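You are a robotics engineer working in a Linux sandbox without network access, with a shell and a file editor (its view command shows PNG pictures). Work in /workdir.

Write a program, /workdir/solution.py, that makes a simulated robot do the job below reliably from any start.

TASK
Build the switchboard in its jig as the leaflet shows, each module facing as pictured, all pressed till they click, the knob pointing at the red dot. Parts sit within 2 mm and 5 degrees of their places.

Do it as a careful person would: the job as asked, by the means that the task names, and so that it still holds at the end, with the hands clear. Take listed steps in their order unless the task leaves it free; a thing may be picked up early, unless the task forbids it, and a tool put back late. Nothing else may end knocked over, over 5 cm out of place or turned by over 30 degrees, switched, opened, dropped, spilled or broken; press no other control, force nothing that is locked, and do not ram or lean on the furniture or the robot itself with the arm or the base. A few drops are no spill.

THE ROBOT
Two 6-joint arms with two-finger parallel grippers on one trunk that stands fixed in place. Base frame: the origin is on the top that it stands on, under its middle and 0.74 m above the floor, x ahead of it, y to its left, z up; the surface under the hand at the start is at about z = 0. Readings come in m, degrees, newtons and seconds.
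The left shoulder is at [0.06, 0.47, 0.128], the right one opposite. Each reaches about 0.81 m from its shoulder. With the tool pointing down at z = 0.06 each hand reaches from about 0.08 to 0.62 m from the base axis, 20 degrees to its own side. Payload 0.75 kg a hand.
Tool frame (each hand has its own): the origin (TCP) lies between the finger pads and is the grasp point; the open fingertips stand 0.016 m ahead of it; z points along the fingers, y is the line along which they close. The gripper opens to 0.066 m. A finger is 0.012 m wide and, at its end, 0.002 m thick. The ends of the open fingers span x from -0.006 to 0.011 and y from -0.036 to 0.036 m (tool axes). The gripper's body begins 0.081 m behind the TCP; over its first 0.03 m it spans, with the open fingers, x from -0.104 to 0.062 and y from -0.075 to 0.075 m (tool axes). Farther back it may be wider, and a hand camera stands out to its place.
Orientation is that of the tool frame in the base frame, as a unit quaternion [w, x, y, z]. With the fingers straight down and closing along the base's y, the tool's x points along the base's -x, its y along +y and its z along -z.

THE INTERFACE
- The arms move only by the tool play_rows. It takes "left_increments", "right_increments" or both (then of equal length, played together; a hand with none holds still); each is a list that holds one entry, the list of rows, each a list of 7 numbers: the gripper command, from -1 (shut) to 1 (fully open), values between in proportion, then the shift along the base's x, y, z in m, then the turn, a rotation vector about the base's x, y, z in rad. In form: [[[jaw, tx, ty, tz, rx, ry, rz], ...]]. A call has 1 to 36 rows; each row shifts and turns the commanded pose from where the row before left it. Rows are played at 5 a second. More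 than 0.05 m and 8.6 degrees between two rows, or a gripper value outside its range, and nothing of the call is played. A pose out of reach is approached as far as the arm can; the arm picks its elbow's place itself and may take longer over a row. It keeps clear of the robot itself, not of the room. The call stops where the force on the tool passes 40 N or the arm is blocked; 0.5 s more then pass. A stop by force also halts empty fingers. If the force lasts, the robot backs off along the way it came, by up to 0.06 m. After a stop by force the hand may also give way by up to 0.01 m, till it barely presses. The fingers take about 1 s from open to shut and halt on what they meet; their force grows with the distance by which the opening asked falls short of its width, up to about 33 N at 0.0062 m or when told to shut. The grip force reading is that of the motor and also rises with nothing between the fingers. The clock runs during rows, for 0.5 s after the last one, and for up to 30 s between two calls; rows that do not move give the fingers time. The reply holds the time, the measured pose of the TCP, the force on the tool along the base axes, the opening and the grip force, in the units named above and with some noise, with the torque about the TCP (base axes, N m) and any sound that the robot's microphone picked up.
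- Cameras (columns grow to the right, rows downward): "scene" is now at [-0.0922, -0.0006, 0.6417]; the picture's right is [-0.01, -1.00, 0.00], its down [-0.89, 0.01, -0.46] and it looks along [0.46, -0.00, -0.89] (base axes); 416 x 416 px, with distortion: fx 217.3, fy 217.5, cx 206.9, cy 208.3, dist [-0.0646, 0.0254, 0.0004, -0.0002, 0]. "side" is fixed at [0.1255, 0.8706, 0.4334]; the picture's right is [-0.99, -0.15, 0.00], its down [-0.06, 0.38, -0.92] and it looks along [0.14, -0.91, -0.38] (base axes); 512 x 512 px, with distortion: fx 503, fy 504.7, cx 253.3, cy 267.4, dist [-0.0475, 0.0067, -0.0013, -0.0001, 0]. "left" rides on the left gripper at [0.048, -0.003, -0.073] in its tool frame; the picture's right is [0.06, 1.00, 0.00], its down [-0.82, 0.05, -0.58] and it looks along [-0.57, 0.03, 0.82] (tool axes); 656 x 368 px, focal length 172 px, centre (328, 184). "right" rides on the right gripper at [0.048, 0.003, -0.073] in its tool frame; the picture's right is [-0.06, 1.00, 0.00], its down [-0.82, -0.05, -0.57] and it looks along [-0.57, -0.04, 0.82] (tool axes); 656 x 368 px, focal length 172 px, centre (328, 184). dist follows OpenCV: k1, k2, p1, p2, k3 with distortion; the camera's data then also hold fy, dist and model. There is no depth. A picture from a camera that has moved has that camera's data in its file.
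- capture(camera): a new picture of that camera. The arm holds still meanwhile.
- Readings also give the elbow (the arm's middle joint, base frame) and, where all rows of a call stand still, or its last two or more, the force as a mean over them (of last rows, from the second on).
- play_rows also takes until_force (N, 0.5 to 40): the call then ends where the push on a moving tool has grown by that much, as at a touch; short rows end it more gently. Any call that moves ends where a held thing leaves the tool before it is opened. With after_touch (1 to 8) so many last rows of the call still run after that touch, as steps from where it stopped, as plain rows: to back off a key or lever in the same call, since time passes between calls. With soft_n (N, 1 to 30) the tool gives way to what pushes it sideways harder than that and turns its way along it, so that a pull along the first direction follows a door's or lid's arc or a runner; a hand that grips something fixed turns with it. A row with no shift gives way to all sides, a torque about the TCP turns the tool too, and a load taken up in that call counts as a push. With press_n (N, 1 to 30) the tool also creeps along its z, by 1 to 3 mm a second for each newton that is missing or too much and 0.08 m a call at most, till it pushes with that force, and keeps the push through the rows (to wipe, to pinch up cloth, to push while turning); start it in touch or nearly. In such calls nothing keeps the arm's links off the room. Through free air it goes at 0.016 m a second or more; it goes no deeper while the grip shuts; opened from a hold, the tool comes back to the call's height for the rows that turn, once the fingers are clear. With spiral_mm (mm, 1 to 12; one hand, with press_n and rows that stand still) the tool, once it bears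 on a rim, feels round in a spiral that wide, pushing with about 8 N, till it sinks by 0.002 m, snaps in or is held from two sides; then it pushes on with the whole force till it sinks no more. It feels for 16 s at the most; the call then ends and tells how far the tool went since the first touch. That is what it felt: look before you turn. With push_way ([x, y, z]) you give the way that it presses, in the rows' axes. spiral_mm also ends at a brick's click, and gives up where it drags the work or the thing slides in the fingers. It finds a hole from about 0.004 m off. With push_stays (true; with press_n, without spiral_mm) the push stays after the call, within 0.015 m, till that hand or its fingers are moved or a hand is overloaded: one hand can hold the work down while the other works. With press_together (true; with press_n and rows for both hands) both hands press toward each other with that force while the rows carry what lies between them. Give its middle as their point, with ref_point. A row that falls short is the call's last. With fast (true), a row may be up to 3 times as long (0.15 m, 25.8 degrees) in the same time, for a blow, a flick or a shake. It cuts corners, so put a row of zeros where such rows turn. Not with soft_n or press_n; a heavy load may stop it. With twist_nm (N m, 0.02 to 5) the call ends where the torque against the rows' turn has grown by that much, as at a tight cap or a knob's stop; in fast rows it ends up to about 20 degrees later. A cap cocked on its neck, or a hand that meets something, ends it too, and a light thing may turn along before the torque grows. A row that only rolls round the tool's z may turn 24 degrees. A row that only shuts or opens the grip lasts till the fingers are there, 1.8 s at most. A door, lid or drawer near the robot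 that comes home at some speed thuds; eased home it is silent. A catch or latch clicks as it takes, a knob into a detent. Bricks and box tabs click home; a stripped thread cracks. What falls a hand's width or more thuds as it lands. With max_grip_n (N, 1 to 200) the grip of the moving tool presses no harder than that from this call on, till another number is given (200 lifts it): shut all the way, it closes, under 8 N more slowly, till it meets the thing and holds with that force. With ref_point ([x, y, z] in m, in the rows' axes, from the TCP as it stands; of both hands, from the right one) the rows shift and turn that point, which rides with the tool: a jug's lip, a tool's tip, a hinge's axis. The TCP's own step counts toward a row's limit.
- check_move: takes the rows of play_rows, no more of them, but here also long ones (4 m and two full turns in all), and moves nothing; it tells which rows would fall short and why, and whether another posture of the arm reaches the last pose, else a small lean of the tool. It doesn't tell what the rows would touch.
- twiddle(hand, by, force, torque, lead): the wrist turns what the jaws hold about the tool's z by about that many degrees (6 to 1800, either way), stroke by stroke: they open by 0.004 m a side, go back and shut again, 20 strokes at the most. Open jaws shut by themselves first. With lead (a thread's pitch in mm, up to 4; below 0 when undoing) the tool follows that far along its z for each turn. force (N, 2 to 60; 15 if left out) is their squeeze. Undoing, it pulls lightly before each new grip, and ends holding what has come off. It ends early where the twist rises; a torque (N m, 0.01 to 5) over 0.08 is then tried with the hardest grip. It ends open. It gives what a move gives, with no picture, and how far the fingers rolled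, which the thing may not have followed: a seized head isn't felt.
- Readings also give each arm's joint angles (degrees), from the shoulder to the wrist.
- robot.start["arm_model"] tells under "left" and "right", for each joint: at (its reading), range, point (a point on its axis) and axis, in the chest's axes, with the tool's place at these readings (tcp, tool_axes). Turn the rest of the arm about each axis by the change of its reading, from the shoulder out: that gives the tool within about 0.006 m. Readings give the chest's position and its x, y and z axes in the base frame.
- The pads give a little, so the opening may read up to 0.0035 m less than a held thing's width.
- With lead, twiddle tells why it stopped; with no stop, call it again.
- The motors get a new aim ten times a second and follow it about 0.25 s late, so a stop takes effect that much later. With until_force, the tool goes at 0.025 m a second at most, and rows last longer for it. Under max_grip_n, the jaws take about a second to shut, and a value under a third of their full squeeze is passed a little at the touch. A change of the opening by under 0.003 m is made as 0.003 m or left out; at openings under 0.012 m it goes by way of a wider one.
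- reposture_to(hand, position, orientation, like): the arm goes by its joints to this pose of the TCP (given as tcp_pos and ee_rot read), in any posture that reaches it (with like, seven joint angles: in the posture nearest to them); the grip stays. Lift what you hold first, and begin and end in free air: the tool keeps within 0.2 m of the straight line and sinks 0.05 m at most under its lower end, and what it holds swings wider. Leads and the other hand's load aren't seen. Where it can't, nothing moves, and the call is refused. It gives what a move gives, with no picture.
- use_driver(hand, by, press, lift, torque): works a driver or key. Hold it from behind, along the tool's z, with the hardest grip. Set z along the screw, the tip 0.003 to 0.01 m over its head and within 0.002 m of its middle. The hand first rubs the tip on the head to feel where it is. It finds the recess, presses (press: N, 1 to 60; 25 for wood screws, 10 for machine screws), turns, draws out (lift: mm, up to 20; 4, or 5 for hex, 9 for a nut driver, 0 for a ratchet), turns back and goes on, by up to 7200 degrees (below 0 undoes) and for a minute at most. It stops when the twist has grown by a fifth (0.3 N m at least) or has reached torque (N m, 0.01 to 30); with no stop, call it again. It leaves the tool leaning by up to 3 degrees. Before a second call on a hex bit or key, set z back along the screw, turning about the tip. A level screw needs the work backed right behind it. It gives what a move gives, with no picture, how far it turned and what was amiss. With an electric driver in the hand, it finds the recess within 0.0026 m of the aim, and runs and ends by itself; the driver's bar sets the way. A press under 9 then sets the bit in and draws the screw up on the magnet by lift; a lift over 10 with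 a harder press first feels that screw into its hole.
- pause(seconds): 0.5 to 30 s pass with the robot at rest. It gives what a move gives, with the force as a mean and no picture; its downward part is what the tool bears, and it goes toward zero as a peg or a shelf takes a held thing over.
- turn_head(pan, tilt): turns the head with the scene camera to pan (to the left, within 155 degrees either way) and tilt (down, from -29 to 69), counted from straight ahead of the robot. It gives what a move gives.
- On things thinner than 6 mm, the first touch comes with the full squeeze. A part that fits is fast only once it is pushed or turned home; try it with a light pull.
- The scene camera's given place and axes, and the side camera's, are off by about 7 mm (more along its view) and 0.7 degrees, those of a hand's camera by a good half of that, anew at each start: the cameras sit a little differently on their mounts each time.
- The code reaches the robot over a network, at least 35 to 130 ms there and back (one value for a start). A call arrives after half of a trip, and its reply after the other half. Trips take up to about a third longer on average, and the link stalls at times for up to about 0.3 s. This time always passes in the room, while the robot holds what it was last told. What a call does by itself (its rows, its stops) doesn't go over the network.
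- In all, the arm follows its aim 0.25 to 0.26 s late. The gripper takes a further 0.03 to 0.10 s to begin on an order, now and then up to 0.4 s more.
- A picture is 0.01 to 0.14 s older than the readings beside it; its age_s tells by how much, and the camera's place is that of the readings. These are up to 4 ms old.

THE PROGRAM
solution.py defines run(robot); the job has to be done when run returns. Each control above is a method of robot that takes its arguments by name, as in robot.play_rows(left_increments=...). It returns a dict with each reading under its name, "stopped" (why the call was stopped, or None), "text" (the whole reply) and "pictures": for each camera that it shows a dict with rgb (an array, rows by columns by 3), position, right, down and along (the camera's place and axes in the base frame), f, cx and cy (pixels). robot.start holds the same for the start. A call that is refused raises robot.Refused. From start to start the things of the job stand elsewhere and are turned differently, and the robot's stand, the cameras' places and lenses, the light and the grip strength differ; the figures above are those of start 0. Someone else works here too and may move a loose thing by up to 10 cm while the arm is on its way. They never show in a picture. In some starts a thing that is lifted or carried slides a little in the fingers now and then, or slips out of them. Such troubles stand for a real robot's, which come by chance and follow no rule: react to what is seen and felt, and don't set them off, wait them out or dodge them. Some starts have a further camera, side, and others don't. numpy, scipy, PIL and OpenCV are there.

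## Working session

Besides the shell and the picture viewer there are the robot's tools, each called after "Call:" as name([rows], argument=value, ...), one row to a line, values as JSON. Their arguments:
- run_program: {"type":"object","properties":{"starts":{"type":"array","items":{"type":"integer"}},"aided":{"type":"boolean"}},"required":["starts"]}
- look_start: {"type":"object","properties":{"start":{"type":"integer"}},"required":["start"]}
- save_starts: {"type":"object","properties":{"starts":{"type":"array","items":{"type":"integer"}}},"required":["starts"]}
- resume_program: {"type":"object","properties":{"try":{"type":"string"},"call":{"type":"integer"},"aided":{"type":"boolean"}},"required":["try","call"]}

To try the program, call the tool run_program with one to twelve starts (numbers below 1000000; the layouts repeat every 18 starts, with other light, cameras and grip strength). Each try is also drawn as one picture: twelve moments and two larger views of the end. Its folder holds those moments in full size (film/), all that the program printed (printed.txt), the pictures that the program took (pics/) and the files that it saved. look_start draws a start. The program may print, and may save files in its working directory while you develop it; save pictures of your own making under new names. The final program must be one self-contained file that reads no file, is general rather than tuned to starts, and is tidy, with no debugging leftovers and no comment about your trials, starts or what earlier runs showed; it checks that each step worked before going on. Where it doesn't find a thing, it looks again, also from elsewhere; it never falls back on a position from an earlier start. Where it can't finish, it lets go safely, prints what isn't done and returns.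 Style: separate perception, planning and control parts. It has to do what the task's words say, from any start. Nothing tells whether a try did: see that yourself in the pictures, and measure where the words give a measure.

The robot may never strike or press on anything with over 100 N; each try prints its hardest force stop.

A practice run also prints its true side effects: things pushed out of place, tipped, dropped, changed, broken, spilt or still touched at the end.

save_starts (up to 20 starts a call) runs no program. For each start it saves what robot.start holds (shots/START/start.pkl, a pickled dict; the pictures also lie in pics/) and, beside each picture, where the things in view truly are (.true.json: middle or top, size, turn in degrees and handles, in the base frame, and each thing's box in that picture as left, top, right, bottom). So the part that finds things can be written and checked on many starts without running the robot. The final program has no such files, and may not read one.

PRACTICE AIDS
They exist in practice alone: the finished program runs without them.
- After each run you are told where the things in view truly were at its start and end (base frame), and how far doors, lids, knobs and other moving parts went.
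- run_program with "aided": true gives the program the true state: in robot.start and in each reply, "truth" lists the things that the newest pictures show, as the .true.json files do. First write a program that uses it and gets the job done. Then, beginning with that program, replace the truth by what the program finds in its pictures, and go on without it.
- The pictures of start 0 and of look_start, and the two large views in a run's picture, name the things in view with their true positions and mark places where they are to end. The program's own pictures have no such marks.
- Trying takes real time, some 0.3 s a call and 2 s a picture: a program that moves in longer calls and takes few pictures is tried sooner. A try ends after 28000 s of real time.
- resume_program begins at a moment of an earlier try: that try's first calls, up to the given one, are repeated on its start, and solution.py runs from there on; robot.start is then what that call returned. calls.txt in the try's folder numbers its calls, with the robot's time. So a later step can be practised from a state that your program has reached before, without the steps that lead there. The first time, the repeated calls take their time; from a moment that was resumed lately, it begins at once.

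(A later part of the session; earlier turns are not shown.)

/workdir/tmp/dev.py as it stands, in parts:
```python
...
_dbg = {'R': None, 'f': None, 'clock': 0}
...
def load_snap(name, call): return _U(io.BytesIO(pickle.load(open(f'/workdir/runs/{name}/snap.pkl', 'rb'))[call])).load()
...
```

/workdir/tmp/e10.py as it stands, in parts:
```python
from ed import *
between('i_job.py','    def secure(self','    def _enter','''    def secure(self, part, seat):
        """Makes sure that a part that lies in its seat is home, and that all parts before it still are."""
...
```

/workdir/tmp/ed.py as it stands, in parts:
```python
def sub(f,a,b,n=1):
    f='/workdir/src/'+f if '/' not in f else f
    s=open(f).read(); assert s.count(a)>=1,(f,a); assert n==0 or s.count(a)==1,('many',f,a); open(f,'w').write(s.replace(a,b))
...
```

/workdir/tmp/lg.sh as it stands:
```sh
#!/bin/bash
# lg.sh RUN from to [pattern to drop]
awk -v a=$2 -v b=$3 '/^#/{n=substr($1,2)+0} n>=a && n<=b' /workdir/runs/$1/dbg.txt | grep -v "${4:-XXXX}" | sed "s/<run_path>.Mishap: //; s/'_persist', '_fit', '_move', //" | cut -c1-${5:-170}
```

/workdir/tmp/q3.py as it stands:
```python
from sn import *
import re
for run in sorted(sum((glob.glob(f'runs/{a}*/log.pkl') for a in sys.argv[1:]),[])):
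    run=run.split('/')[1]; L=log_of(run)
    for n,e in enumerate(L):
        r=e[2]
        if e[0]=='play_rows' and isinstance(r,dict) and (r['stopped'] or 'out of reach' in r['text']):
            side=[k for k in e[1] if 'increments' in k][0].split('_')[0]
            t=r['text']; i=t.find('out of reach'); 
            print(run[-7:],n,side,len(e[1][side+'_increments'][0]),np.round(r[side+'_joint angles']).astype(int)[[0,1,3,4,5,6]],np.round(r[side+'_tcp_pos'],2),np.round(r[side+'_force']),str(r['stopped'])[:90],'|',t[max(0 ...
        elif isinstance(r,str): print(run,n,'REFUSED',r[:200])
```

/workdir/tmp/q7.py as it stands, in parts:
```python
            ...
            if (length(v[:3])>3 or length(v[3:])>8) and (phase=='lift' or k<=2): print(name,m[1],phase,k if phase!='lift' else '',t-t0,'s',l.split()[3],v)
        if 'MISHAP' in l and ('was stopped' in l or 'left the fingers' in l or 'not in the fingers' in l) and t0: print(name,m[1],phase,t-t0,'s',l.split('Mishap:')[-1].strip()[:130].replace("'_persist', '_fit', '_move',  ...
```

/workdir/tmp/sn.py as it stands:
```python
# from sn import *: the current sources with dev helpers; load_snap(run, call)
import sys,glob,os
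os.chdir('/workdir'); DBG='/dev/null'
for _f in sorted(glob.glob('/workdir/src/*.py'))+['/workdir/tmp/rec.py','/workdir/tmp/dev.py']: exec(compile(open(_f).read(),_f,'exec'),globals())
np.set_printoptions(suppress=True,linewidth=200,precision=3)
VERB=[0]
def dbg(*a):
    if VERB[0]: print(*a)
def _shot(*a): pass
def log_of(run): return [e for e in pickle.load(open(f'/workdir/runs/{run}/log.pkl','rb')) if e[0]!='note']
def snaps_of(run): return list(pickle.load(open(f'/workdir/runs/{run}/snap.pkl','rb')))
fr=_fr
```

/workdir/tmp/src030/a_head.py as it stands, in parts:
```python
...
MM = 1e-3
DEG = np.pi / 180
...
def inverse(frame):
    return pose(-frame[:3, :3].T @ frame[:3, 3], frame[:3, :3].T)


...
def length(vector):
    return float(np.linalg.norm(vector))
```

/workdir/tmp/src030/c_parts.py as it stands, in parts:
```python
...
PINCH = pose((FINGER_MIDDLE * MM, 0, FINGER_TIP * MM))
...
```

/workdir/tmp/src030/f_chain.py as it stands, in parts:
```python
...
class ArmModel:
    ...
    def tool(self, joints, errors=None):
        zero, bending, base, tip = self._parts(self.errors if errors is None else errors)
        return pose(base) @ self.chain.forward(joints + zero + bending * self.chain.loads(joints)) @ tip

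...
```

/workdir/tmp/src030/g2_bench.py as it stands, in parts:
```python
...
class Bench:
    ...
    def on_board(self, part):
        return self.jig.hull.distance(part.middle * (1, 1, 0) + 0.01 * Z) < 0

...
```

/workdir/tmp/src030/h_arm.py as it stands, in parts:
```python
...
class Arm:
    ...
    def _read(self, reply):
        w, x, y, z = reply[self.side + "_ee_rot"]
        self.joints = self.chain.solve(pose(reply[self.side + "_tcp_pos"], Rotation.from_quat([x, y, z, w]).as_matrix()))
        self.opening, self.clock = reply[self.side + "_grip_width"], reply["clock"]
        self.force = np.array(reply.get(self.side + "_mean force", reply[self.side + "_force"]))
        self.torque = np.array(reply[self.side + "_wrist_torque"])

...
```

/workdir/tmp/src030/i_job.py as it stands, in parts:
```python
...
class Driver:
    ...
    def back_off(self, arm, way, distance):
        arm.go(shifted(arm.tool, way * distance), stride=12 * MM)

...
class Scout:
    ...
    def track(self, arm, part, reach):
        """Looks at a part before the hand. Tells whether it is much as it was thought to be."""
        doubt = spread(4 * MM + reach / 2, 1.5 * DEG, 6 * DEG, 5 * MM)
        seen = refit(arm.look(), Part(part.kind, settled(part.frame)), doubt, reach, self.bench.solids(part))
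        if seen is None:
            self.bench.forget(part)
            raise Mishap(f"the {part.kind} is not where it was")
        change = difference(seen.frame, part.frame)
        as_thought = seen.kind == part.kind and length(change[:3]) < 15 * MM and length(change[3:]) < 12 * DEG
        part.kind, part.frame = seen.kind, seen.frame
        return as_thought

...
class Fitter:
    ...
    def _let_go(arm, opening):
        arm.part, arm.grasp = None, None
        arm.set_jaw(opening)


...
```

Call:
run_program(starts=[100,101,102,103,104,105,106,107,108,109,110,111])

```text
start 100: the program ran to its end; ended at 615 s after 393 calls; force stops 0; side effects: none; picture: runs/030_start100/film.png
truly, at the start (base frame, m): module grid middle [0.15, 0.081, 0.005], turned 79.0 degrees; pilot light middle [0.279, -0.337, 0.011], turned 148.0 degrees; rocker switch middle [0.221, -0.202, 0.011], turned 132.0 degrees; rocker switch middle [0.129, -0.341, 0.011], turned 54.0 degrees; rocker switch middle [0.322, -0.171, 0.011], turned 98.0 degrees; fan regulator middle [0.479, -0.334, 0.019], turned -92.0 degrees; outlet module middle [0.404, -0.238, 0.015], turned -117.0 degrees; regulator knob middle [0.486, -0.257, 0.007], turned 142.0 degrees; face plate middle [0.473, 0.422, 0.005], turned -50.0 degrees; switchboard leaflet middle [0.636, -0.046, 0.133], turned -94.0 degrees
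truly, at the end (base frame, m): module grid middle [0.338, 0.021, 0.035], turned -90.0 degrees; pilot light middle [0.338, 0.101, 0.038], turned -90.0 degrees; rocker switch middle [0.338, 0.055, 0.039], turned -90.0 degrees; rocker switch middle [0.338, 0.032, 0.039], turned -90.0 degrees; rocker switch middle [0.338, 0.078, 0.039], turned -90.0 degrees; fan regulator middle [0.338, -0.002, 0.041], turned -90.0 degrees; outlet module middle [0.338, -0.048, 0.037], turned -90.0 degrees; regulator knob middle [0.338, -0.002, 0.059], turned -89.0 degrees; face plate middle [0.338, 0.021, 0.045], turned 90.0 degrees

start 101: the program ran to its end; ended at 592 s after 390 calls; force stops 0; side effects: none; picture: runs/030_start101/film.png
truly, at the start (base frame, m): module grid middle [0.138, 0.192, 0.005], turned -166.0 degrees; pilot light middle [0.148, -0.005, 0.011], turned -124.0 degrees; rocker switch middle [0.179, -0.256, 0.011], turned -68.0 degrees; rocker switch middle [0.292, -0.329, 0.011], turned -157.0 degrees; rocker switch middle [0.281, -0.19, 0.011], turned 12.0 degrees; fan regulator middle [0.349, -0.485, 0.019], turned -8.0 degrees; outlet module middle [0.379, -0.275, 0.015], turned 97.0 degrees; regulator knob middle [0.409, 0.013, 0.007], turned -169.0 degrees; face plate middle [0.347, 0.389, 0.005], turned 10.0 degrees; switchboard leaflet middle [0.552, -0.032, 0.133], turned -89.0 degrees
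truly, at the end (base frame, m): module grid middle [0.287, 0.02, 0.035], turned -90.0 degrees; pilot light middle [0.288, 0.101, 0.038], turned -90.0 degrees; rocker switch middle [0.287, 0.055, 0.039], turned -90.0 degrees; rocker switch middle [0.287, 0.032, 0.039], turned -90.0 degrees; rocker switch middle [0.288, 0.078, 0.039], turned -90.0 degrees; fan regulator middle [0.287, -0.003, 0.041], turned -90.0 degrees; outlet module middle [0.287, -0.049, 0.037], turned -90.0 degrees; regulator knob middle [0.287, -0.003, 0.059], turned -88.0 degrees; face plate middle [0.287, 0.02, 0.045], turned -90.0 degrees

start 102: the program ran to its end; ended at 539 s after 358 calls; force stops 0; side effects: none; picture: runs/030_start102/film.png
truly, at the start (base frame, m): module grid middle [0.106, 0.272, 0.005], turned 139.0 degrees; pilot light middle [0.18, -0.197, 0.011], turned -101.0 degrees; rocker switch middle [0.145, -0.128, 0.011], turned -56.0 degrees; rocker switch middle [0.226, -0.419, 0.017], turned 58.0 degrees; rocker switch middle [0.418, -0.135, 0.011], turned 78.0 degrees; fan regulator middle [0.345, -0.384, 0.019], turned -140.0 degrees; outlet module middle [0.382, -0.234, 0.015], turned -35.0 degrees; regulator knob middle [0.442, -0.01, 0.007], turned 178.0 degrees; face plate middle [0.346, 0.325, 0.005], turned -127.0 degrees; switchboard leaflet middle [0.618, -0.094, 0.133], turned -88.0 degrees
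truly, at the end (base frame, m): module grid middle [0.288, -0.03, 0.035], turned -90.0 degrees; pilot light middle [0.287, 0.051, 0.038], turned 90.0 degrees; rocker switch middle [0.287, 0.005, 0.039], turned -90.0 degrees; rocker switch middle [0.288, -0.018, 0.039], turned -90.0 degrees; rocker switch middle [0.287, 0.028, 0.039], turned -90.0 degrees; fan regulator middle [0.288, -0.053, 0.041], turned -90.0 degrees; outlet module middle [0.288, -0.099, 0.037], turned -90.0 degrees; regulator knob middle [0.288, -0.053, 0.059], turned -90.0 degrees; face plate middle [0.288, -0.03, 0.045], turned 90.0 degrees

start 103: the program ran to its end; ended at 609 s after 394 calls; force stops 0; side effects: none; picture: runs/030_start103/film.png
truly, at the start (base frame, m): module grid middle [0.151, 0.255, 0.005], turned 149.0 degrees; pilot light middle [0.463, -0.227, 0.011], turned 115.0 degrees; rocker switch middle [0.233, -0.259, 0.011], turned -33.0 degrees; rocker switch middle [0.323, -0.436, 0.011], turned 136.0 degrees; rocker switch middle [0.457, -0.103, 0.011], turned 103.0 degrees; fan regulator middle [0.288, -0.53, 0.019], turned -26.0 degrees; outlet module middle [0.339, -0.315, 0.015], turned -82.0 degrees; regulator knob middle [0.473, -0.377, 0.007], turned -22.0 degrees; face plate middle [0.502, 0.205, 0.005], turned -88.0 degrees; switchboard leaflet middle [0.611, -0.172, 0.133], turned -88.0 degrees
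truly, at the end (base frame, m): module grid middle [0.338, -0.08, 0.035], turned -90.0 degrees; pilot light middle [0.338, 0.0, 0.038], turned -90.0 degrees; rocker switch middle [0.338, -0.046, 0.039], turned -91.0 degrees; rocker switch middle [0.338, -0.069, 0.039], turned -91.0 degrees; rocker switch middle [0.338, -0.023, 0.039], turned -91.0 degrees; fan regulator middle [0.338, -0.103, 0.041], turned -90.0 degrees; outlet module middle [0.338, -0.149, 0.037], turned -90.0 degrees; regulator knob middle [0.338, -0.103, 0.059], turned -90.0 degrees; face plate middle [0.338, -0.08, 0.045], turned -90.0 degrees; green spool middle [0.449, 0.79, 0.031], turned -180.0 degrees
Mishap: the right arm fell short

start 104: the program ran to its end; ended at 680 s after 442 calls; force stops 0; side effects: none; picture: runs/030_start104/film.png
truly, at the start (base frame, m): module grid middle [0.39, -0.211, 0.005], turned -15.0 degrees; pilot light middle [0.216, 0.348, 0.011], turned 116.0 degrees; rocker switch middle [0.289, 0.133, 0.011], turned 56.0 degrees; rocker switch middle [0.259, 0.227, 0.011], turned 177.0 degrees; rocker switch middle [0.18, 0.146, 0.011], turned 171.0 degrees; fan regulator middle [-0.006, 0.157, 0.019], turned -142.0 degrees; outlet module middle [0.132, 0.223, 0.015], turned -81.0 degrees; regulator knob middle [0.046, 0.293, 0.007], turned -57.0 degrees; face plate middle [0.131, -0.273, 0.005], turned 163.0 degrees
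truly, at the end (base frame, m): module grid middle [0.162, -0.02, 0.035], turned 90.0 degrees; pilot light middle [0.162, -0.101, 0.038], turned 90.0 degrees; rocker switch middle [0.162, -0.055, 0.039], turned 90.0 degrees; rocker switch middle [0.162, -0.032, 0.039], turned 90.0 degrees; rocker switch middle [0.162, -0.078, 0.039], turned 90.0 degrees; fan regulator middle [0.162, 0.003, 0.041], turned 90.0 degrees; outlet module middle [0.162, 0.049, 0.037], turned 90.0 degrees; regulator knob middle [0.162, 0.003, 0.059], turned 91.0 degrees; face plate middle [0.162, -0.02, 0.045], turned 90.0 degrees

start 105: the program ran to its end; ended at 644 s after 431 calls; force stops 0; side effects: none; picture: runs/030_start105/film.png
truly, at the start (base frame, m): module grid middle [0.145, 0.102, 0.005], turned 2.0 degrees; pilot light middle [0.494, -0.356, 0.011], turned -117.0 degrees; rocker switch middle [0.175, -0.085, 0.011], turned 23.0 degrees; rocker switch middle [0.201, -0.416, 0.011], turned -134.0 degrees; rocker switch middle [0.229, -0.219, 0.011], turned -152.0 degrees; fan regulator middle [0.474, -0.482, 0.019], turned -137.0 degrees; outlet module middle [0.351, -0.374, 0.015], turned 6.0 degrees; regulator knob middle [0.439, -0.19, 0.007], turned 167.0 degrees; face plate middle [0.247, 0.329, 0.005], turned 177.0 degrees; switchboard leaflet middle [0.667, -0.156, 0.133], turned -86.0 degrees
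truly, at the end (base frame, m): module grid middle [0.338, -0.08, 0.035], turned -90.0 degrees; pilot light middle [0.338, 0.0, 0.038], turned -89.0 degrees; rocker switch middle [0.338, -0.023, 0.039], turned -90.0 degrees; rocker switch middle [0.338, -0.069, 0.039], turned -91.0 degrees; rocker switch middle [0.338, -0.046, 0.039], turned -91.0 degrees; fan regulator middle [0.338, -0.103, 0.041], turned -90.0 degrees; outlet module middle [0.338, -0.149, 0.037], turned -90.0 degrees; regulator knob middle [0.338, -0.103, 0.059], turned -90.0 degrees; face plate middle [0.338, -0.08, 0.045], turned -90.0 degrees; green spool middle [0.449, 0.79, 0.031], turned -180.0 degrees
Mishap: the knob is not held fit for seating

start 106: the program ran to its end; ended at 661 s after 421 calls; force stops 0; side effects: none; picture: runs/030_start106/film.png
truly, at the start (base frame, m): module grid middle [0.101, 0.167, 0.005], turned -76.0 degrees; pilot light middle [0.114, -0.153, 0.011], turned 12.0 degrees; rocker switch middle [0.142, -0.078, 0.011], turned 17.0 degrees; rocker switch middle [0.056, -0.304, 0.017], turned 104.0 degrees; rocker switch middle [0.214, -0.16, 0.011], turned -133.0 degrees; fan regulator middle [0.255, -0.292, 0.019], turned 90.0 degrees; outlet module middle [0.369, -0.166, 0.015], turned -122.0 degrees; regulator knob middle [0.371, -0.024, 0.007], turned -163.0 degrees; face plate middle [0.265, 0.311, 0.005], turned -96.0 degrees; switchboard leaflet middle [0.522, 0.152, 0.133], turned -86.0 degrees
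truly, at the end (base frame, m): module grid middle [0.238, 0.02, 0.035], turned -90.0 degrees; pilot light middle [0.238, 0.101, 0.038], turned 90.0 degrees; rocker switch middle [0.238, 0.032, 0.039], turned -90.0 degrees; rocker switch middle [0.238, 0.055, 0.039], turned -90.0 degrees; rocker switch middle [0.238, 0.078, 0.039], turned -90.0 degrees; fan regulator middle [0.238, -0.003, 0.041], turned -90.0 degrees; outlet module middle [0.238, -0.049, 0.037], turned -90.0 degrees; regulator knob middle [0.238, -0.003, 0.059], turned -91.0 degrees; face plate middle [0.238, 0.02, 0.045], turned -90.0 degrees; switchboard leaflet middle [0.522, 0.152, 0.133], turned -86.0 degrees
Mishap: the right arm was stopped

start 107: the program ran to its end; ended at 774 s after 509 calls; force stops 0; side effects: none; picture: runs/030_start107/film.png
truly, at the start (base frame, m): module grid middle [0.146, 0.301, 0.005], turned -8.0 degrees; pilot light middle [0.239, -0.223, 0.011], turned 4.0 degrees; rocker switch middle [0.227, -0.037, 0.011], turned 150.0 degrees; rocker switch middle [0.212, -0.375, 0.011], turned -88.0 degrees; rocker switch middle [0.259, -0.137, 0.011], turned 177.0 degrees; fan regulator middle [0.408, -0.363, 0.019], turned 123.0 degrees; outlet module middle [0.392, -0.247, 0.015], turned -84.0 degrees; regulator knob middle [0.33, -0.135, 0.007], turned -175.0 degrees; face plate middle [0.401, 0.403, 0.005], turned -90.0 degrees; switchboard leaflet middle [0.582, -0.069, 0.133], turned -98.0 degrees
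truly, at the end (base frame, m): module grid middle [0.338, 0.071, 0.035], turned -90.0 degrees; pilot light middle [0.337, 0.151, 0.038], turned -90.0 degrees; rocker switch middle [0.338, 0.082, 0.039], turned -90.0 degrees; rocker switch middle [0.338, 0.105, 0.039], turned -90.0 degrees; rocker switch middle [0.338, 0.128, 0.039], turned -89.0 degrees; fan regulator middle [0.338, 0.048, 0.041], turned -90.0 degrees; outlet module middle [0.338, 0.002, 0.037], turned -90.0 degrees; regulator knob middle [0.338, 0.048, 0.059], turned -91.0 degrees; face plate middle [0.338, 0.071, 0.045], turned 90.0 degrees
Mishap: the right arm fell short
Mishap: the rocker is not where it was
Mishap: the fingers missed the plate
Mishap: the fingers missed the plate

start 108: the program ran to its end; ended at 671 s after 425 calls; force stops 0; side effects: none; picture: runs/030_start108/film.png
truly, at the start (base frame, m): module grid middle [0.228, 0.242, 0.005], turned 94.0 degrees; pilot light middle [0.222, -0.102, 0.011], turned -67.0 degrees; rocker switch middle [0.31, -0.195, 0.011], turned -166.0 degrees; rocker switch middle [0.371, -0.369, 0.011], turned -105.0 degrees; rocker switch middle [0.471, -0.176, 0.011], turned -147.0 degrees; fan regulator middle [0.13, -0.191, 0.019], turned 57.0 degrees; outlet module middle [0.192, -0.292, 0.015], turned 153.0 degrees; regulator knob middle [0.404, -0.284, 0.007], turned -153.0 degrees; face plate middle [0.48, 0.301, 0.005], turned -120.0 degrees; switchboard leaflet middle [0.633, -0.078, 0.133], turned -95.0 degrees
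truly, at the end (base frame, m): module grid middle [0.338, -0.03, 0.035], turned -90.0 degrees; pilot light middle [0.338, 0.051, 0.038], turned 90.0 degrees; rocker switch middle [0.338, 0.028, 0.039], turned -90.0 degrees; rocker switch middle [0.338, -0.018, 0.039], turned -90.0 degrees; rocker switch middle [0.338, 0.005, 0.039], turned -90.0 degrees; fan regulator middle [0.338, -0.053, 0.041], turned -90.0 degrees; outlet module middle [0.338, -0.099, 0.037], turned -90.0 degrees; regulator knob middle [0.338, -0.053, 0.059], turned -90.0 degrees; face plate middle [0.338, -0.03, 0.045], turned -90.0 degrees
Mishap: the pilot is not where it was
Mishap: the knob is not where it was

start 109: the program ran to its end; ended at 637 s after 392 calls; force stops 0; side effects: none; picture: runs/030_start109/film.png
truly, at the start (base frame, m): module grid middle [0.196, 0.241, 0.005], turned 167.0 degrees; pilot light middle [0.445, -0.026, 0.011], turned -74.0 degrees; rocker switch middle [0.175, -0.074, 0.011], turned -167.0 degrees; rocker switch middle [0.185, -0.318, 0.011], turned -54.0 degrees; rocker switch middle [0.344, -0.168, 0.011], turned -36.0 degrees; fan regulator middle [0.272, -0.401, 0.019], turned 167.0 degrees; outlet module middle [0.329, -0.26, 0.015], turned -13.0 degrees; regulator knob middle [0.413, -0.182, 0.007], turned 56.0 degrees; face plate middle [0.437, 0.156, 0.005], turned 84.0 degrees; switchboard leaflet middle [0.62, 0.029, 0.133], turned -86.0 degrees
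truly, at the end (base frame, m): module grid middle [0.288, 0.02, 0.035], turned -90.0 degrees; pilot light middle [0.288, 0.101, 0.038], turned -90.0 degrees; rocker switch middle [0.288, 0.078, 0.039], turned -90.0 degrees; rocker switch middle [0.288, 0.032, 0.039], turned -90.0 degrees; rocker switch middle [0.288, 0.055, 0.039], turned -89.0 degrees; fan regulator middle [0.288, -0.003, 0.041], turned -90.0 degrees; outlet module middle [0.288, -0.049, 0.037], turned -90.0 degrees; regulator knob middle [0.288, -0.003, 0.059], turned -90.0 degrees; face plate middle [0.288, 0.02, 0.045], turned 90.0 degrees

start 110: the program ran to its end; ended at 697 s after 430 calls; force stops 0; side effects: none; picture: runs/030_start110/film.png
truly, at the start (base frame, m): module grid middle [0.069, 0.174, 0.005], turned 154.0 degrees; pilot light middle [0.268, -0.388, 0.011], turned -140.0 degrees; rocker switch middle [0.083, -0.11, 0.011], turned 6.0 degrees; rocker switch middle [0.191, -0.29, 0.011], turned -50.0 degrees; rocker switch middle [0.294, -0.226, 0.011], turned 91.0 degrees; fan regulator middle [0.363, -0.273, 0.019], turned -118.0 degrees; outlet module middle [0.212, -0.143, 0.015], turned -109.0 degrees; regulator knob middle [0.357, 0.072, 0.007], turned 76.0 degrees; face plate middle [0.416, 0.39, 0.005], turned -73.0 degrees; switchboard leaflet middle [0.524, 0.012, 0.133], turned -89.0 degrees
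truly, at the end (base frame, m): module grid middle [0.238, 0.071, 0.035], turned -90.0 degrees; pilot light middle [0.238, 0.151, 0.038], turned -90.0 degrees; rocker switch middle [0.238, 0.128, 0.039], turned -90.0 degrees; rocker switch middle [0.238, 0.082, 0.039], turned -90.0 degrees; rocker switch middle [0.238, 0.105, 0.039], turned -90.0 degrees; fan regulator middle [0.238, 0.048, 0.041], turned -90.0 degrees; outlet module middle [0.238, 0.002, 0.037], turned -90.0 degrees; regulator knob middle [0.238, 0.048, 0.059], turned -91.0 degrees; face plate middle [0.238, 0.071, 0.045], turned -90.0 degrees

start 111: the program ran to its end; ended at 693 s after 452 calls; force stops 0; side effects: none; picture: runs/030_start111/film.png
truly, at the start (base frame, m): module grid middle [0.2, 0.296, 0.005], turned -65.0 degrees; pilot light middle [0.122, -0.296, 0.011], turned 2.0 degrees; rocker switch middle [0.366, -0.257, 0.011], turned -89.0 degrees; rocker switch middle [0.217, -0.415, 0.011], turned 94.0 degrees; rocker switch middle [0.211, -0.216, 0.011], turned -56.0 degrees; fan regulator middle [0.392, -0.529, 0.019], turned -63.0 degrees; outlet module middle [0.44, -0.306, 0.015], turned -18.0 degrees; regulator knob middle [0.43, -0.187, 0.007], turned 59.0 degrees; face plate middle [0.55, 0.262, 0.005], turned 4.0 degrees; switchboard leaflet middle [0.623, -0.145, 0.133], turned -95.0 degrees
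truly, at the end (base frame, m): module grid middle [0.337, -0.08, 0.035], turned -90.0 degrees; pilot light middle [0.337, 0.001, 0.038], turned 90.0 degrees; rocker switch middle [0.337, -0.022, 0.039], turned -90.0 degrees; rocker switch middle [0.337, -0.068, 0.039], turned -91.0 degrees; rocker switch middle [0.337, -0.045, 0.039], turned -91.0 degrees; fan regulator middle [0.337, -0.103, 0.041], turned -90.0 degrees; outlet module middle [0.337, -0.149, 0.037], turned -90.0 degrees; regulator knob middle [0.337, -0.103, 0.059], turned -91.0 degrees; face plate middle [0.337, -0.08, 0.045], turned -90.0 degrees; green spool middle [0.449, 0.79, 0.031], turned -180.0 degrees
```

```bash
cd /workdir; python3 tmp/q3.py 030; grep -H "MISHAP" runs/030*/dbg.txt | cut -c10-220 | sed "s/<run_path>.//; s/'_persist', '_fit', '_move', //"; for r in runs/030*; do echo -n "$r: "; awk '/SEAT (left|right) knob/{k=1} k&&/nudge err/{n=1} k&&n&&/part in board/{sub(/.*part in board \[/,""); printf "(%.1f %.1f %.1f) ", $1-23,$2,$3; n=0} /SECURED knob/{printf "OK"}' $r/dbg.txt; echo " presses: $(grep -c PRESS $r/dbg.txt)"; done
```

```text
tart100 268 right 1 [ 58  36  70  10  58 143] [0.34 0.03 0.07] [3. 4. 1.] None | , -0.2789, 0.3359] right hand out of reach, approached as far as the arm can: row 1 (row 1: the arm can't take that pose from this posture; short by 0.0 m and 5
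tart100 292 right 1 [ 57  32  77   9  56 -38] [0.33 0.01 0.06] [-2. -1.  0.] None | 2, -0.2928, 0.351] right hand out of reach, approached as far as the arm can: row 1 (row 1: the arm can't take that pose from this posture; short by 0.0 m and 4
tart100 391 right 1 [ 56  31  77  11  58 140] [ 0.34 -0.    0.08] [-0.  0.  0.] None | 1, -0.3011, 0.356] right hand out of reach, approached as far as the arm can: row 1 (row 1: the arm can't take that pose from this posture; short by 0.0 m and 4
tart103 267 right 5 [  -4  -31  151    3   62 -155] [ 0.21 -0.47  0.06] [-0. -1.  3.] None | , -0.4632, 0.4169] right hand out of reach, approached as far as the arm can: row 4 (row 4: the arm would meet the robot's body; short by 0.004 m and 0.0 degree
tart106 138 right 6 [ 74   9 113  14  48  47] [ 0.14 -0.08  0.06] [-0. -0.  0.] stopped in row 6 (right hand): the held thing left the tool; the commanded pose is now the | 
tart107 24 right 9 [ 76  39  55 -28  91  15] [0.27 0.01 0.13] [-1. -9. -2.] None | 1, -0.242, 0.3239] right hand out of reach, approached as far as the arm can: row 7 (row 7: the arm would meet the robot's body; short by 0.003 m and 1.0 degree
start103/dbg.txt:#267 437s !!! MISHAP Shortfall: the right arm fell short ['pick', 'go', 'follow', 'follow_joints', '_send']
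start105/dbg.txt:#385 579s !!! MISHAP Mishap: the knob is not held fit for seating ['seat', '_enter', '_sight_held']
start106/dbg.txt:#138 237s !!! MISHAP Mishap: the right arm was stopped ['pick', 'go', 'follow', 'follow_joints', '_send']
start107/dbg.txt:#24 47s !!! MISHAP Shortfall: the right arm fell short ['_persist', 'calibrate', 'travel', '_drive', 'follow_joints', '_send']
start107/dbg.txt:#164 273s !!! MISHAP Mishap: the rocker is not where it was ['pick', 'track']
start107/dbg.txt:#379 602s !!! MISHAP Mishap: the fingers missed the plate ['pick']
start107/dbg.txt:#387 614s !!! MISHAP Mishap: the fingers missed the plate ['pick']
start108/dbg.txt:#73 132s !!! MISHAP Mishap: the pilot is not where it was ['pick', 'track']
start108/dbg.txt:#391 628s !!! MISHAP Mishap: the knob is not where it was ['pick', 'track']
runs/030_start100: (-0.2 -1.4 59.5) (0.0 0.2 53.5) OK presses: 1
runs/030_start101: (0.0 0.4 59.6) (0.3 0.3 54.1) OK presses: 1
runs/030_start102: (-0.1 0.3 59.6) (0.3 -0.2 54.0) OK presses: 1
runs/030_start103: (-0.3 0.1 55.3) OK presses: 1
runs/030_start104: (0.1 -0.2 55.4) OK presses: 1
runs/030_start105: (0.1 0.1 55.6) OK presses: 1
runs/030_start106: (-0.5 0.3 56.5) OK presses: 1
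runs/030_start107: (-0.3 -0.3 53.5) OK presses: 6
runs/030_start108: (0.3 -0.2 56.7) OK presses: 1
runs/030_start109: (0.5 -0.0 54.0) OK presses: 1
runs/030_start110: (-0.1 -0.3 56.7) OK presses: 1
runs/030_start111: (-0.1 0.1 54.5) OK presses: 1
```

```bash
cd /workdir; bash tmp/lg.sh 030_start107 355 490 "step\|bear" 170; echo;  bash tmp/lg.sh 030_start105 375 400 "step\|bear" 170; echo; bash tmp/lg.sh 030_start106 128 150 "step\|bear" 170
```

```text
#356 565s    refit plate -> plate 1.00 [ 0.4  0.3  0.6  0.  -0.4  0.1]
#358 568s   jaw 0 -> 18.7
#360 570s    held plate -> 0.97 slip [0.1 0.  0.  0.4 0.1 0.1]
#360 570s SEAT left plate
#362 577s    held plate -> 1.00 slip [ 0.4 -0.1  0.  -0.  -0.2  0.2]
#362 577s    sight board [ 0.3 -1.1  0.5 -0.1 -0.3  0.1] part in board [-2.2  2.  86.  -0.8  0.2  0.1]
#365 580s    held plate -> 0.99 slip [ 0.1 -0.1  0.   0.   0.  -0. ]
#365 580s    sight board [-0.   0.   0.2  0.1  0.4 -0. ] part in board [-1.5  3.1 73.9 -8.2 -2.5 -0.1]
#369 588s    held plate -> 1.00 slip [ 0.1  0.   0.  -0.1 -0.  -0.1]
#369 588s    sight board [ 0.1 -0.4 -0.8 -0.4 -0.   0.2] part in board [-0.1 -0.9 47.6  0.3 -0.  -0.2]
#369 588s   let go (0.353,0.074,0.047) upright y-91 [-1.4  0.9 -1.3]
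#370 589s   jaw 23 -> 22.6
#372 591s    refit plate -> plate 0.96 [ -2.6   0.3   6.5   0.  -10.7  -0.4]
#372 591s    laid in board [-0.3 -2.6 46.5 10.7  0.1 -0.4]
#372 591s PICK left plate (0.351,0.075,0.047) upright y-91 lean 11 w20 
#374 594s    refit plate -> plate 0.96 [-0.2  0.8  0.8 -0.4 -0.5  0. ]
#376 596s    refit plate -> plate 0.98 [ 0.   0.1  0.2 -0.1 -0.3  0. ]
#378 600s   jaw 0 -> 0.0
#379 602s   jaw 40 -> 40.1
#379 602s !!! MISHAP the fingers missed the plate ['pick']
#380 604s PICK left plate (0.351,0.076,0.048) upright y-91 lean 11 w20 
#382 607s    refit plate -> plate 0.95 [ 3.1 -3.2 -8.2 -0.3  9.8 -0.4]
#384 608s    refit plate -> plate 0.97 [-0.5  0.2  1.2 -0.1 -0.7  0.5]
#386 612s   jaw 0 -> 0.0
#387 614s   jaw 40 -> 37.2
#387 614s !!! MISHAP the fingers missed the plate ['pick']
#388 616s  PRESS pilot owed 2
#391 619s    sight board [ 0.3 -0.2  0.7  0.3  0.5 -0. ]
#401 630s   pushed [ 0.3  0.1 -1.1 -0.1 -0.1 -0.2] [ 5.  -4.1 31. ] clicks 4 pops 1
#402 632s  PRESS outlet owed 2
#405 636s    sight board [ 1.2  0.4  1.8  0.7  0.  -0.1]
#415 647s   pushed [-0.   0.7  0.3 -0.1 -0.  -0. ] [ 3.4 -3.9 31.9] clicks 4 pops 1
#416 648s  PRESS rocker owed 2
#419 652s    sight board [ 0.1 -0.3 -0.1 -0.4 -0.2  0. ]
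#428 662s   pushed [-0.3  0.3  1.4 -0.3 -0.4 -0.1] [ 4.8 -5.7 29.3] clicks 4 pops 1
#429 664s  PRESS rocker owed 2
#432 667s    sight board [-0.3  0.   0.4  0.   0.6  0.1]
#442 678s   pushed [ 0.2  0.5  0.6 -0.1 -0.1 -0.1] [ 3.5 -3.3 34. ] clicks 4 pops 1
#443 679s  PRESS regulator owed 2
#446 683s    sight board [ 0.3 -0.1  0.6 -0.1 -0.   0.3]
#451 689s   pushed [ 0.3 -0.1  0.3 -0.2 -0.1  0.2] [-1.  -0.5 15. ] clicks 5 pops 1
#452 690s  PRESS plate owed 1
#455 693s    sight board [ 0.1 -0.2  0.3 -0.3  0.   0.1]
#461 700s   pushed [ 0.8 -0.2  0.4 -0.  -0.1  0.1] [ 1.5 -2.6 24.5] clicks 6 pops 1
#462 702s SECURED plate
#462 702s PICK right knob (0.345,-0.130,0.002) upright y-176 lean 14 w25 
#465 713s    refit knob -> knob 0.99 [-0.   0.1 -1.1 -2.5 -1.6  1.2]
#467 714s    refit knob -> knob 0.99 [-0.  -0.5 -0.3 -2.4 -2.5  0.8]
#469 718s   jaw 0 -> 23.8
#471 720s    held knob -> 1.00 slip [ 0.4  0.1 -0.   0.3  0.   0.1]
#471 720s PUT right knob (0.230,0.030,0.000) upright y-150
#479 731s   let go (0.230,0.033,-0.000) upright y-150 [ 1.7  2.1 12.2]
#480 732s   jaw 45 -> 44.6
#481 734s PICK left knob (0.230,0.033,-0.000) upright y-150 lean 0 w25 
#484 744s    refit knob -> knob 0.89 [ 1.5  0.9 -0.6 -0.3  0.2 -2.9]
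#486 746s    refit knob -> knob 0.81 [ 0.1 -0.  -0.1  0.2  0.7  0.5]
#488 749s   jaw 0 -> 23.5
#490 751s    held knob -> 0.98 slip [ 0.1  0.   0.   0.9  0.2 -0.5]
#490 751s SEAT left knob

#375 562s SECURED plate
#375 562s PICK right knob (0.453,-0.193,0.002) upright y167 lean 2 w25 
#377 567s    refit knob -> knob 0.95 [ 1.2  0.3 -0.9 -0.1 -0.1 -4. ]
#379 569s    refit knob -> knob 0.96 [ 0.1 -0.7 -2.5  0.6  0.3  3.5]
#381 572s   jaw 0 -> 24.1
#383 574s    held knob -> 0.94 slip [-0.1 -0.  -0.   0.2  0.7 -0.1]
#383 574s SEAT right knob
#385 579s    held knob -> 0.69 slip [ -3.3  -0.4  10.3   0.9 -18.    2. ]
#385 579s    sight board [ 0.4 -0.1 -0.5  0.2  0.7 -0. ] part in board [17.8  1.9 76.5  1.4 18.  -1.9]
#385 579s !!! MISHAP the knob is not held fit for seating ['seat', '_enter', '_sight_held']
#386 583s PUT right knob (0.470,-0.180,0.000) upright y120
#397 600s   let go (0.470,-0.180,-0.009) upright y120 [2.2 0.3 7.3]
#398 602s   jaw 45 -> 45.5
#399 603s PICK right knob (0.470,-0.180,-0.009) upright y120 lean 0 w25 

#128 217s   pushed [ 0.3 -0.4  0.5 -0.1 -0.   0.2] [ 2.3 -5.8 19.1] clicks 1 pops 0
#128 217s   let go (0.233,0.094,0.022) upright y-89 [ 2.3 -5.8 19.1]
#129 218s   jaw 54 -> 52.8
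#130 219s SECURED pilot
#130 219s PICK right rocker (0.153,-0.080,0.009) right side y17 lean 11 w45 ROUGH
#133 229s    refit rocker -> rocker 0.95 [ 0.3  0.9 -0.9  1.1  0.5 -0. ]
#135 231s    refit rocker -> rocker 0.94 [-0.1 -0.4  0.1  0.8 -0.1 -0.5]
#137 235s   jaw 0 -> 47.1
#138 237s !!! MISHAP the right arm was stopped ['pick', 'go', 'follow', 'follow_joints', '_send']
#139 238s PICK right rocker (0.198,-0.180,0.009) right side y-133 lean 25 w45 
#141 243s    refit rocker -> rocker 0.96 [-0.6  0.6 -0.3  0.5  0.3  0.1]
#143 245s    refit rocker -> rocker 0.94 [-0.  -0.2 -0.1 -0.2  0.7 -0. ]
#145 249s   jaw 0 -> 43.7
#147 250s    held rocker -> 0.97 slip [ 0.1 -0.2 -0.  -0.  -0.  -0.2]
#147 250s PUT right rocker (0.350,0.120,0.000) upright y-90
```

```bash
cd /workdir/tmp && python3 ov.py 030_start107 369,372,376,382 2 230; grep -h "_let_go(arm, arm.op" -r /workdir/tmp/src*/ | sort | uniq -c; cat > q8.py <<'E'
from sn import *
run=sys.argv[1]; a,b=map(int,sys.argv[2:4]); L=log_of(run); S=[s for s in snaps_of(run) if s<=a]
_dbg['R']=None; job=load_snap(run,S[-1]); J=job.bench.jig.frame
for n in range(a,b+1):
    e=L[n]
    if e[0]!='play_rows': continue
    side=[k for k in e[1] if 'increments' in k][0].split('_')[0]; arm=[x for x in job.bench.arms if x.side==side][0]; arm._read(e[2])
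    p=inverse(J)@arm.tool@PINCH; rows=np.array(e[1][side+'_increments'][0])
    print(n,len(rows),'pinch',(p[:3,3]*1000).round(1),'z',p[:3,2].round(2),'y',p[:3,1].round(2),'open',round(arm.opening*1000,1),'F',(J[:3,:3].T@arm.force).round(1),e[2].get('heard'))
E
python3 q8.py 030_start107 365 388
```

```text
      5         self._let_go(arm, arm.opening + (4 if part.kind == "plate" else 10) * MM)Traceback (most recent call last):
  File "/workdir/tmp/q8.py", line 3, in <module>
    _dbg['R']=None; job=load_snap(run,S[-1]); J=job.bench.jig.frame
    ^^^^
NameError: name '_dbg' is not defined. Did you mean: 'dbg'?
```

View /workdir/tmp/a.png

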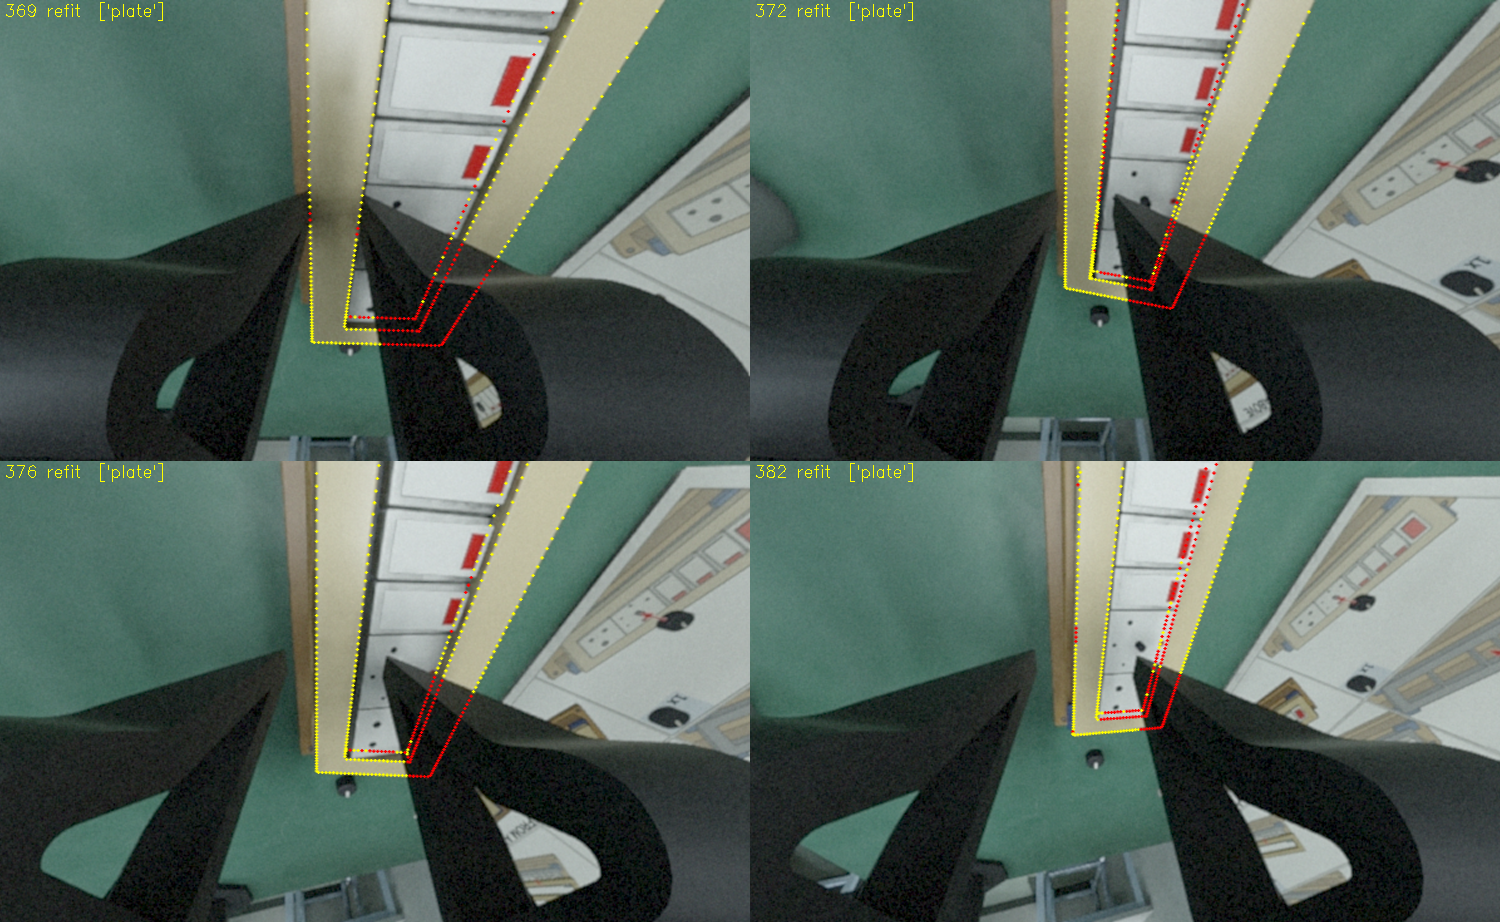

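```bash
cd /workdir/tmp && sed -i "s/_dbg\['R'\]=None; //" q8.py && python3 q8.py 030_start107 365 388; grep -n "let go" -A4 /workdir/runs/027_start25/dbg.txt | grep -B3 "laid in" | tail -12;  cd /workdir; for r in runs/027* runs/030*; do awk -v r=$r '/SEAT (left|right) plate/{k=1} k&&/part in board/{p=$0} k&&/let go/{sub(/.*part in board/,"",p); printf "%s %s %s",r,$1,p} k&&/laid in/{sub(/.*laid in board/,""); print " ->",$0; k=0}' $r/dbg.txt; done
```

```text
366 3 pinch [  8.3 -28.9  76.1] z [ 0.04 -0.15 -0.99] y [-0.    0.99 -0.15] open 18.7 F [-0.3 -0.5  1.2] None
367 2 pinch [  7.3 -27.7  73.8] z [ 0.03 -0.15 -0.99] y [-0.    0.99 -0.15] open 18.7 F [-0.4  0.5  2.6] None
368 24 pinch [ 10.1 -33.5  52. ] z [ 0.    0.01 -1.  ] y [-0.    1.    0.01] open 18.7 F [-0.9 -1.4 -1.3] None
370 1 pinch [  9.9 -35.2  52.2] z [-0.    0.01 -1.  ] y [-0.    1.    0.01] open 22.6 F [-0.1 -1.  -0.2] None
371 4 pinch [  8.3 -35.1  88.7] z [-0.01  0.01 -1.  ] y [-0.    1.    0.01] open 22.8 F [ 0.6 -0.3 -2.8] None
373 5 pinch [  9.2 -49.1 107.2] z [ 0.    0.19 -0.98] y [0.01 0.98 0.19] open 39.8 F [6.5 3.9 0.5] None
375 5 pinch [  5.9 -41.2  68.5] z [ 0.01  0.19 -0.98] y [0.   0.98 0.19] open 39.8 F [2.  0.5 2.3] None
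377 7 pinch [  7.2 -35.8  49.1] z [ 0.01  0.2  -0.98] y [0.01 0.98 0.2 ] open 39.6 F [ 0.3 -1.   4.5] None
378 1 pinch [ 10.2 -40.4  50. ] z [ 0.01  0.2  -0.98] y [0.01 0.98 0.2 ] open 0.0 F [-0.1 -3.  11.1] None
379 1 pinch [  9.9 -40.1  51.7] z [ 0.01  0.2  -0.98] y [0.01 0.98 0.2 ] open 40.1 F [-2.1 -0.7  0.2] None
380 6 pinch [  8.1 -40.1  98.9] z [-0.    0.2  -0.98] y [0.   0.98 0.2 ] open 40.1 F [ 0.  -0.9 -3.4] None
381 4 pinch [  7.4 -48.3 106.3] z [ 0.01  0.2  -0.98] y [0.01 0.98 0.2 ] open 40.1 F [ 5.1  2.3 -0.8] None
383 5 pinch [  7.4 -33.4  66.3] z [ 0.02  0.03 -1.  ] y [0.01 1.   0.03] open 40.1 F [-7.2 -4.1 -1.1] None
385 7 pinch [ 11.4 -31.6  52.6] z [ 0.01  0.02 -1.  ] y [-0.    1.    0.02] open 39.6 F [-9.6 -5.2  7.2] None
386 1 pinch [ 11.3 -25.3  51. ] z [ 0.01  0.03 -1.  ] y [-0.01  1.    0.03] open 0.0 F [-4.9 -0.3  6.8] None
387 1 pinch [ 14.4 -41.5  51.2] z [ 0.01 -0.   -1.  ] y [-0.01  1.   -0.  ] open 37.2 F [ -3.8 -10.2   7.8] pop
388 6 pinch [ 11.9 -42.9  94.1] z [-0.01 -0.01 -1.  ] y [ 0.    1.   -0.01] open 40.1 F [-0.4  0.4 -2.5] None
62-#88 148s    refit grid -> grid 0.92 [-0.1 -0.2  0.1  0.2 -0.2  0.2]
63-#88 148s    laid in board [ 0.2 -0.1 30.1  0.2  0.2  0.2]
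--
315:#433 716s   let go (0.292,-0.082,0.051) upright y89 [ 0.6 -2.7  4.8]
316-#434 718s   jaw 23 -> 22.7
317-#436 719s    refit plate -> plate 0.99 [-0.8 -1.4  7.   3.7 -0.5 -0.3]
318-#436 719s    laid in board [  1.5  -0.8  47.    5.8  -0.7 179.6]
--
336:#454 750s   let go (0.293,-0.079,0.047) upright y89 [3.  4.1 1.3]
337-#455 752s   jaw 23 -> 22.7
338-#457 753s    refit plate -> plate 0.97 [-0.2  0.6  0.5 -0.3 -0.2  0.3]
339-#457 753s    laid in board [  -0.6   -0.2   40.5    0.5    0.4 -179.7]
runs/027_start19 #344  [  -0.5   -0.1   47.8   -0.3    0.3 -179.8] ->  [  0.6   0.2  39.8  -0.6  -2.2 179.9]
runs/027_start20 #386  [ -0.6   0.7  48.4   0.1   0.5 179.9] ->  [   0.1   -0.3   40.5    0.2   -0.1 -180. ]
runs/027_start21 #408  [-0.6 -0.6 50.  -0.   1.2  0.8] ->  [-0.6  0.3 40.5 -0.7  0.1  0.1]
runs/027_start23 #374  [-0.  -0.2 47.7  1.5 -0.4 -0.1] ->  [ 1.  -0.1 39.3  1.4 -0.4 -0.3]
runs/027_start24 #347  [ -0.6  -0.4  47.4  -1.   -0.4 179.8] ->  [ -0.1   0.1  40.2  -0.4   0.6 179.7]
runs/027_start25 #433  [   1.3    0.4   50.9   -2.7    1.7 -179.7] ->  [  1.5  -0.8  47.    5.8  -0.7 179.6]
runs/027_start25 #454  [ -0.4   0.7  47.6   0.4  -1.3 179.9] ->  [  -0.6   -0.2   40.5    0.5    0.4 -179.7]
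runs/027_start26 #336  [ 0.6 -0.5 48.4 -0.3  0.2  0.2] ->  [-0.3  0.2 40.6  0.4 -0.   0. ]
runs/027_start27 #363  [ 0.  -0.5 49.   0.8 -0.5  0.1] ->  [ 0.7 -0.4 40.3  0.3 -0.   0. ]
runs/027_start32 #373  [ 0.2 -0.7 47.5  0.1 -0.2  0.1] ->  [ 0.7 -0.  39.8  1.7 -0.1 -0.1]
runs/027_start33 #368  [-0.9 -0.  48.5  0.3  0.1 -0.3] ->  [-0.7  0.3 40.5 -0.3 -0.1  0.1]
runs/027_start34 #371  [ -0.9  -0.7  49.4  -0.9  -0.1 179.9] ->  [   0.1   -0.1   40.3   -0.2    0.1 -179.8]
runs/027_start36 #484  [   0.7   -0.2   50.3    0.8   -0.2 -179.5] ->  [ -0.2  -0.1  40.   -0.1  -3.2 179.7]
runs/030_start100 #334  [ 0.2 -0.  50.  -0.1  0.1  0.4] ->  [-1.2 -0.2 39.9  1.4  0.3 -0.1]
runs/030_start101 #335  [-0.4 -0.9 48.5  0.4 -0.2  0.1] ->  [ 0.7  0.2 39.   2.6 -0.7 -0.2]
runs/030_start102 #301  [ 0.6 -0.5 47.9  0.2 -0.3  0. ] ->  [ 0.8 -0.3 40.1  0.4 -0.1 -0.1]
runs/030_start103 #351  [  0.    0.6  49.2  -0.6   0.8 179.9] ->  [  -0.4   -0.    40.5   -0.1   -1.  -179.7]
runs/030_start104 #380  [-1.6 -0.7 46.9  0.  -0.4 -0. ] ->  [ 0.9  0.1 39.6  1.  -0.3 -0.3]
runs/030_start105 #361  [-1.6  0.5 47.4  0.4 -0.2 -0.1] ->  [-0.5  0.4 40.6 -1.  -0.1 -0.1]
runs/030_start106 #376  [  -0.5    0.1   48.5   -0.4    1.5 -179.8] ->  [  0.6  -0.1  40.5  -0.1   2.2 179.7]
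runs/030_start107 #369  [-0.1 -0.9 47.6  0.3 -0.  -0.2] ->  [-0.3 -2.6 46.5 10.7  0.1 -0.4]
runs/030_start108 #373  [   0.3   -0.8   48.1    0.5   -0.7 -179.9] ->  [  -0.3   -0.3   40.8    0.3   -0.5 -179.9]
runs/030_start109 #348  [ -0.7   0.4  48.4  -1.4   0.5 180. ] ->  [  0.2   0.4  40.   -0.7  -1.3 179.4]
runs/030_start110 #385  [  -0.8   -0.8   46.9    0.3    0.7 -179.9] ->  [   0.9    0.2   39.8    0.3   -2.7 -179.9]
runs/030_start111 #409  [ 0.  -0.6 48.3 -0.5  1.6  0.2] ->  [-0.4 -0.2 40.6 -1.5  0.3 -0.3]
```

```bash
cd /workdir/tmp && cat > e1.py <<'E'
from ed import *
sub('i_job.py','''        self._let_go(arm, arm.opening + (4 if part.kind == "plate" else 10) * MM)
''','''        if part.kind == "plate":  # The inner finger has little room until it is clear above the modules.
            self._let_go(arm, arm.opening + 4 * MM)
            self.driver.back_off(arm, Z, 3 * MM)
        self._let_go(arm, arm.opening + 10 * MM)
''')
sub('i_job.py','''        as_thought = seen.kind == part.kind and length(change[:3]) < 15 * MM and length(change[3:]) < 12 * DEG
''','''        leeway = 0.35 if self.bench.on_board(part) else 1.0
        as_thought = seen.kind == part.kind and max(length(change[:3]) / (15 * MM), length(change[3:]) / (12 * DEG)) < leeway
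''')
E
python3 e1.py; python3 ov.py 030_start105 383,385 2 60; cp a.png a1.png; python3 ov.py 027_start36 508,510 2 60; python3 -c "
import cv2,numpy as np
cv2.imwrite('a.png',np.vstack([cv2.imread('a1.png'),cv2.imread('a.png')]))"; grep -h "held knob" /workdir/runs/0{27,30}*/dbg.txt | awk '{print $6}' | sort -n | uniq -c | tr '\n' ';'
```

```text
      1 0.69;      1 0.73;      1 0.78;      1 0.82;      1 0.85;      1 0.88;      1 0.89;      1 0.90;      3 0.91;      4 0.92;      7 0.94;     11 0.95;     23 0.96;     18 0.97;     20 0.98;     17 0.99;     14 1.00;
```

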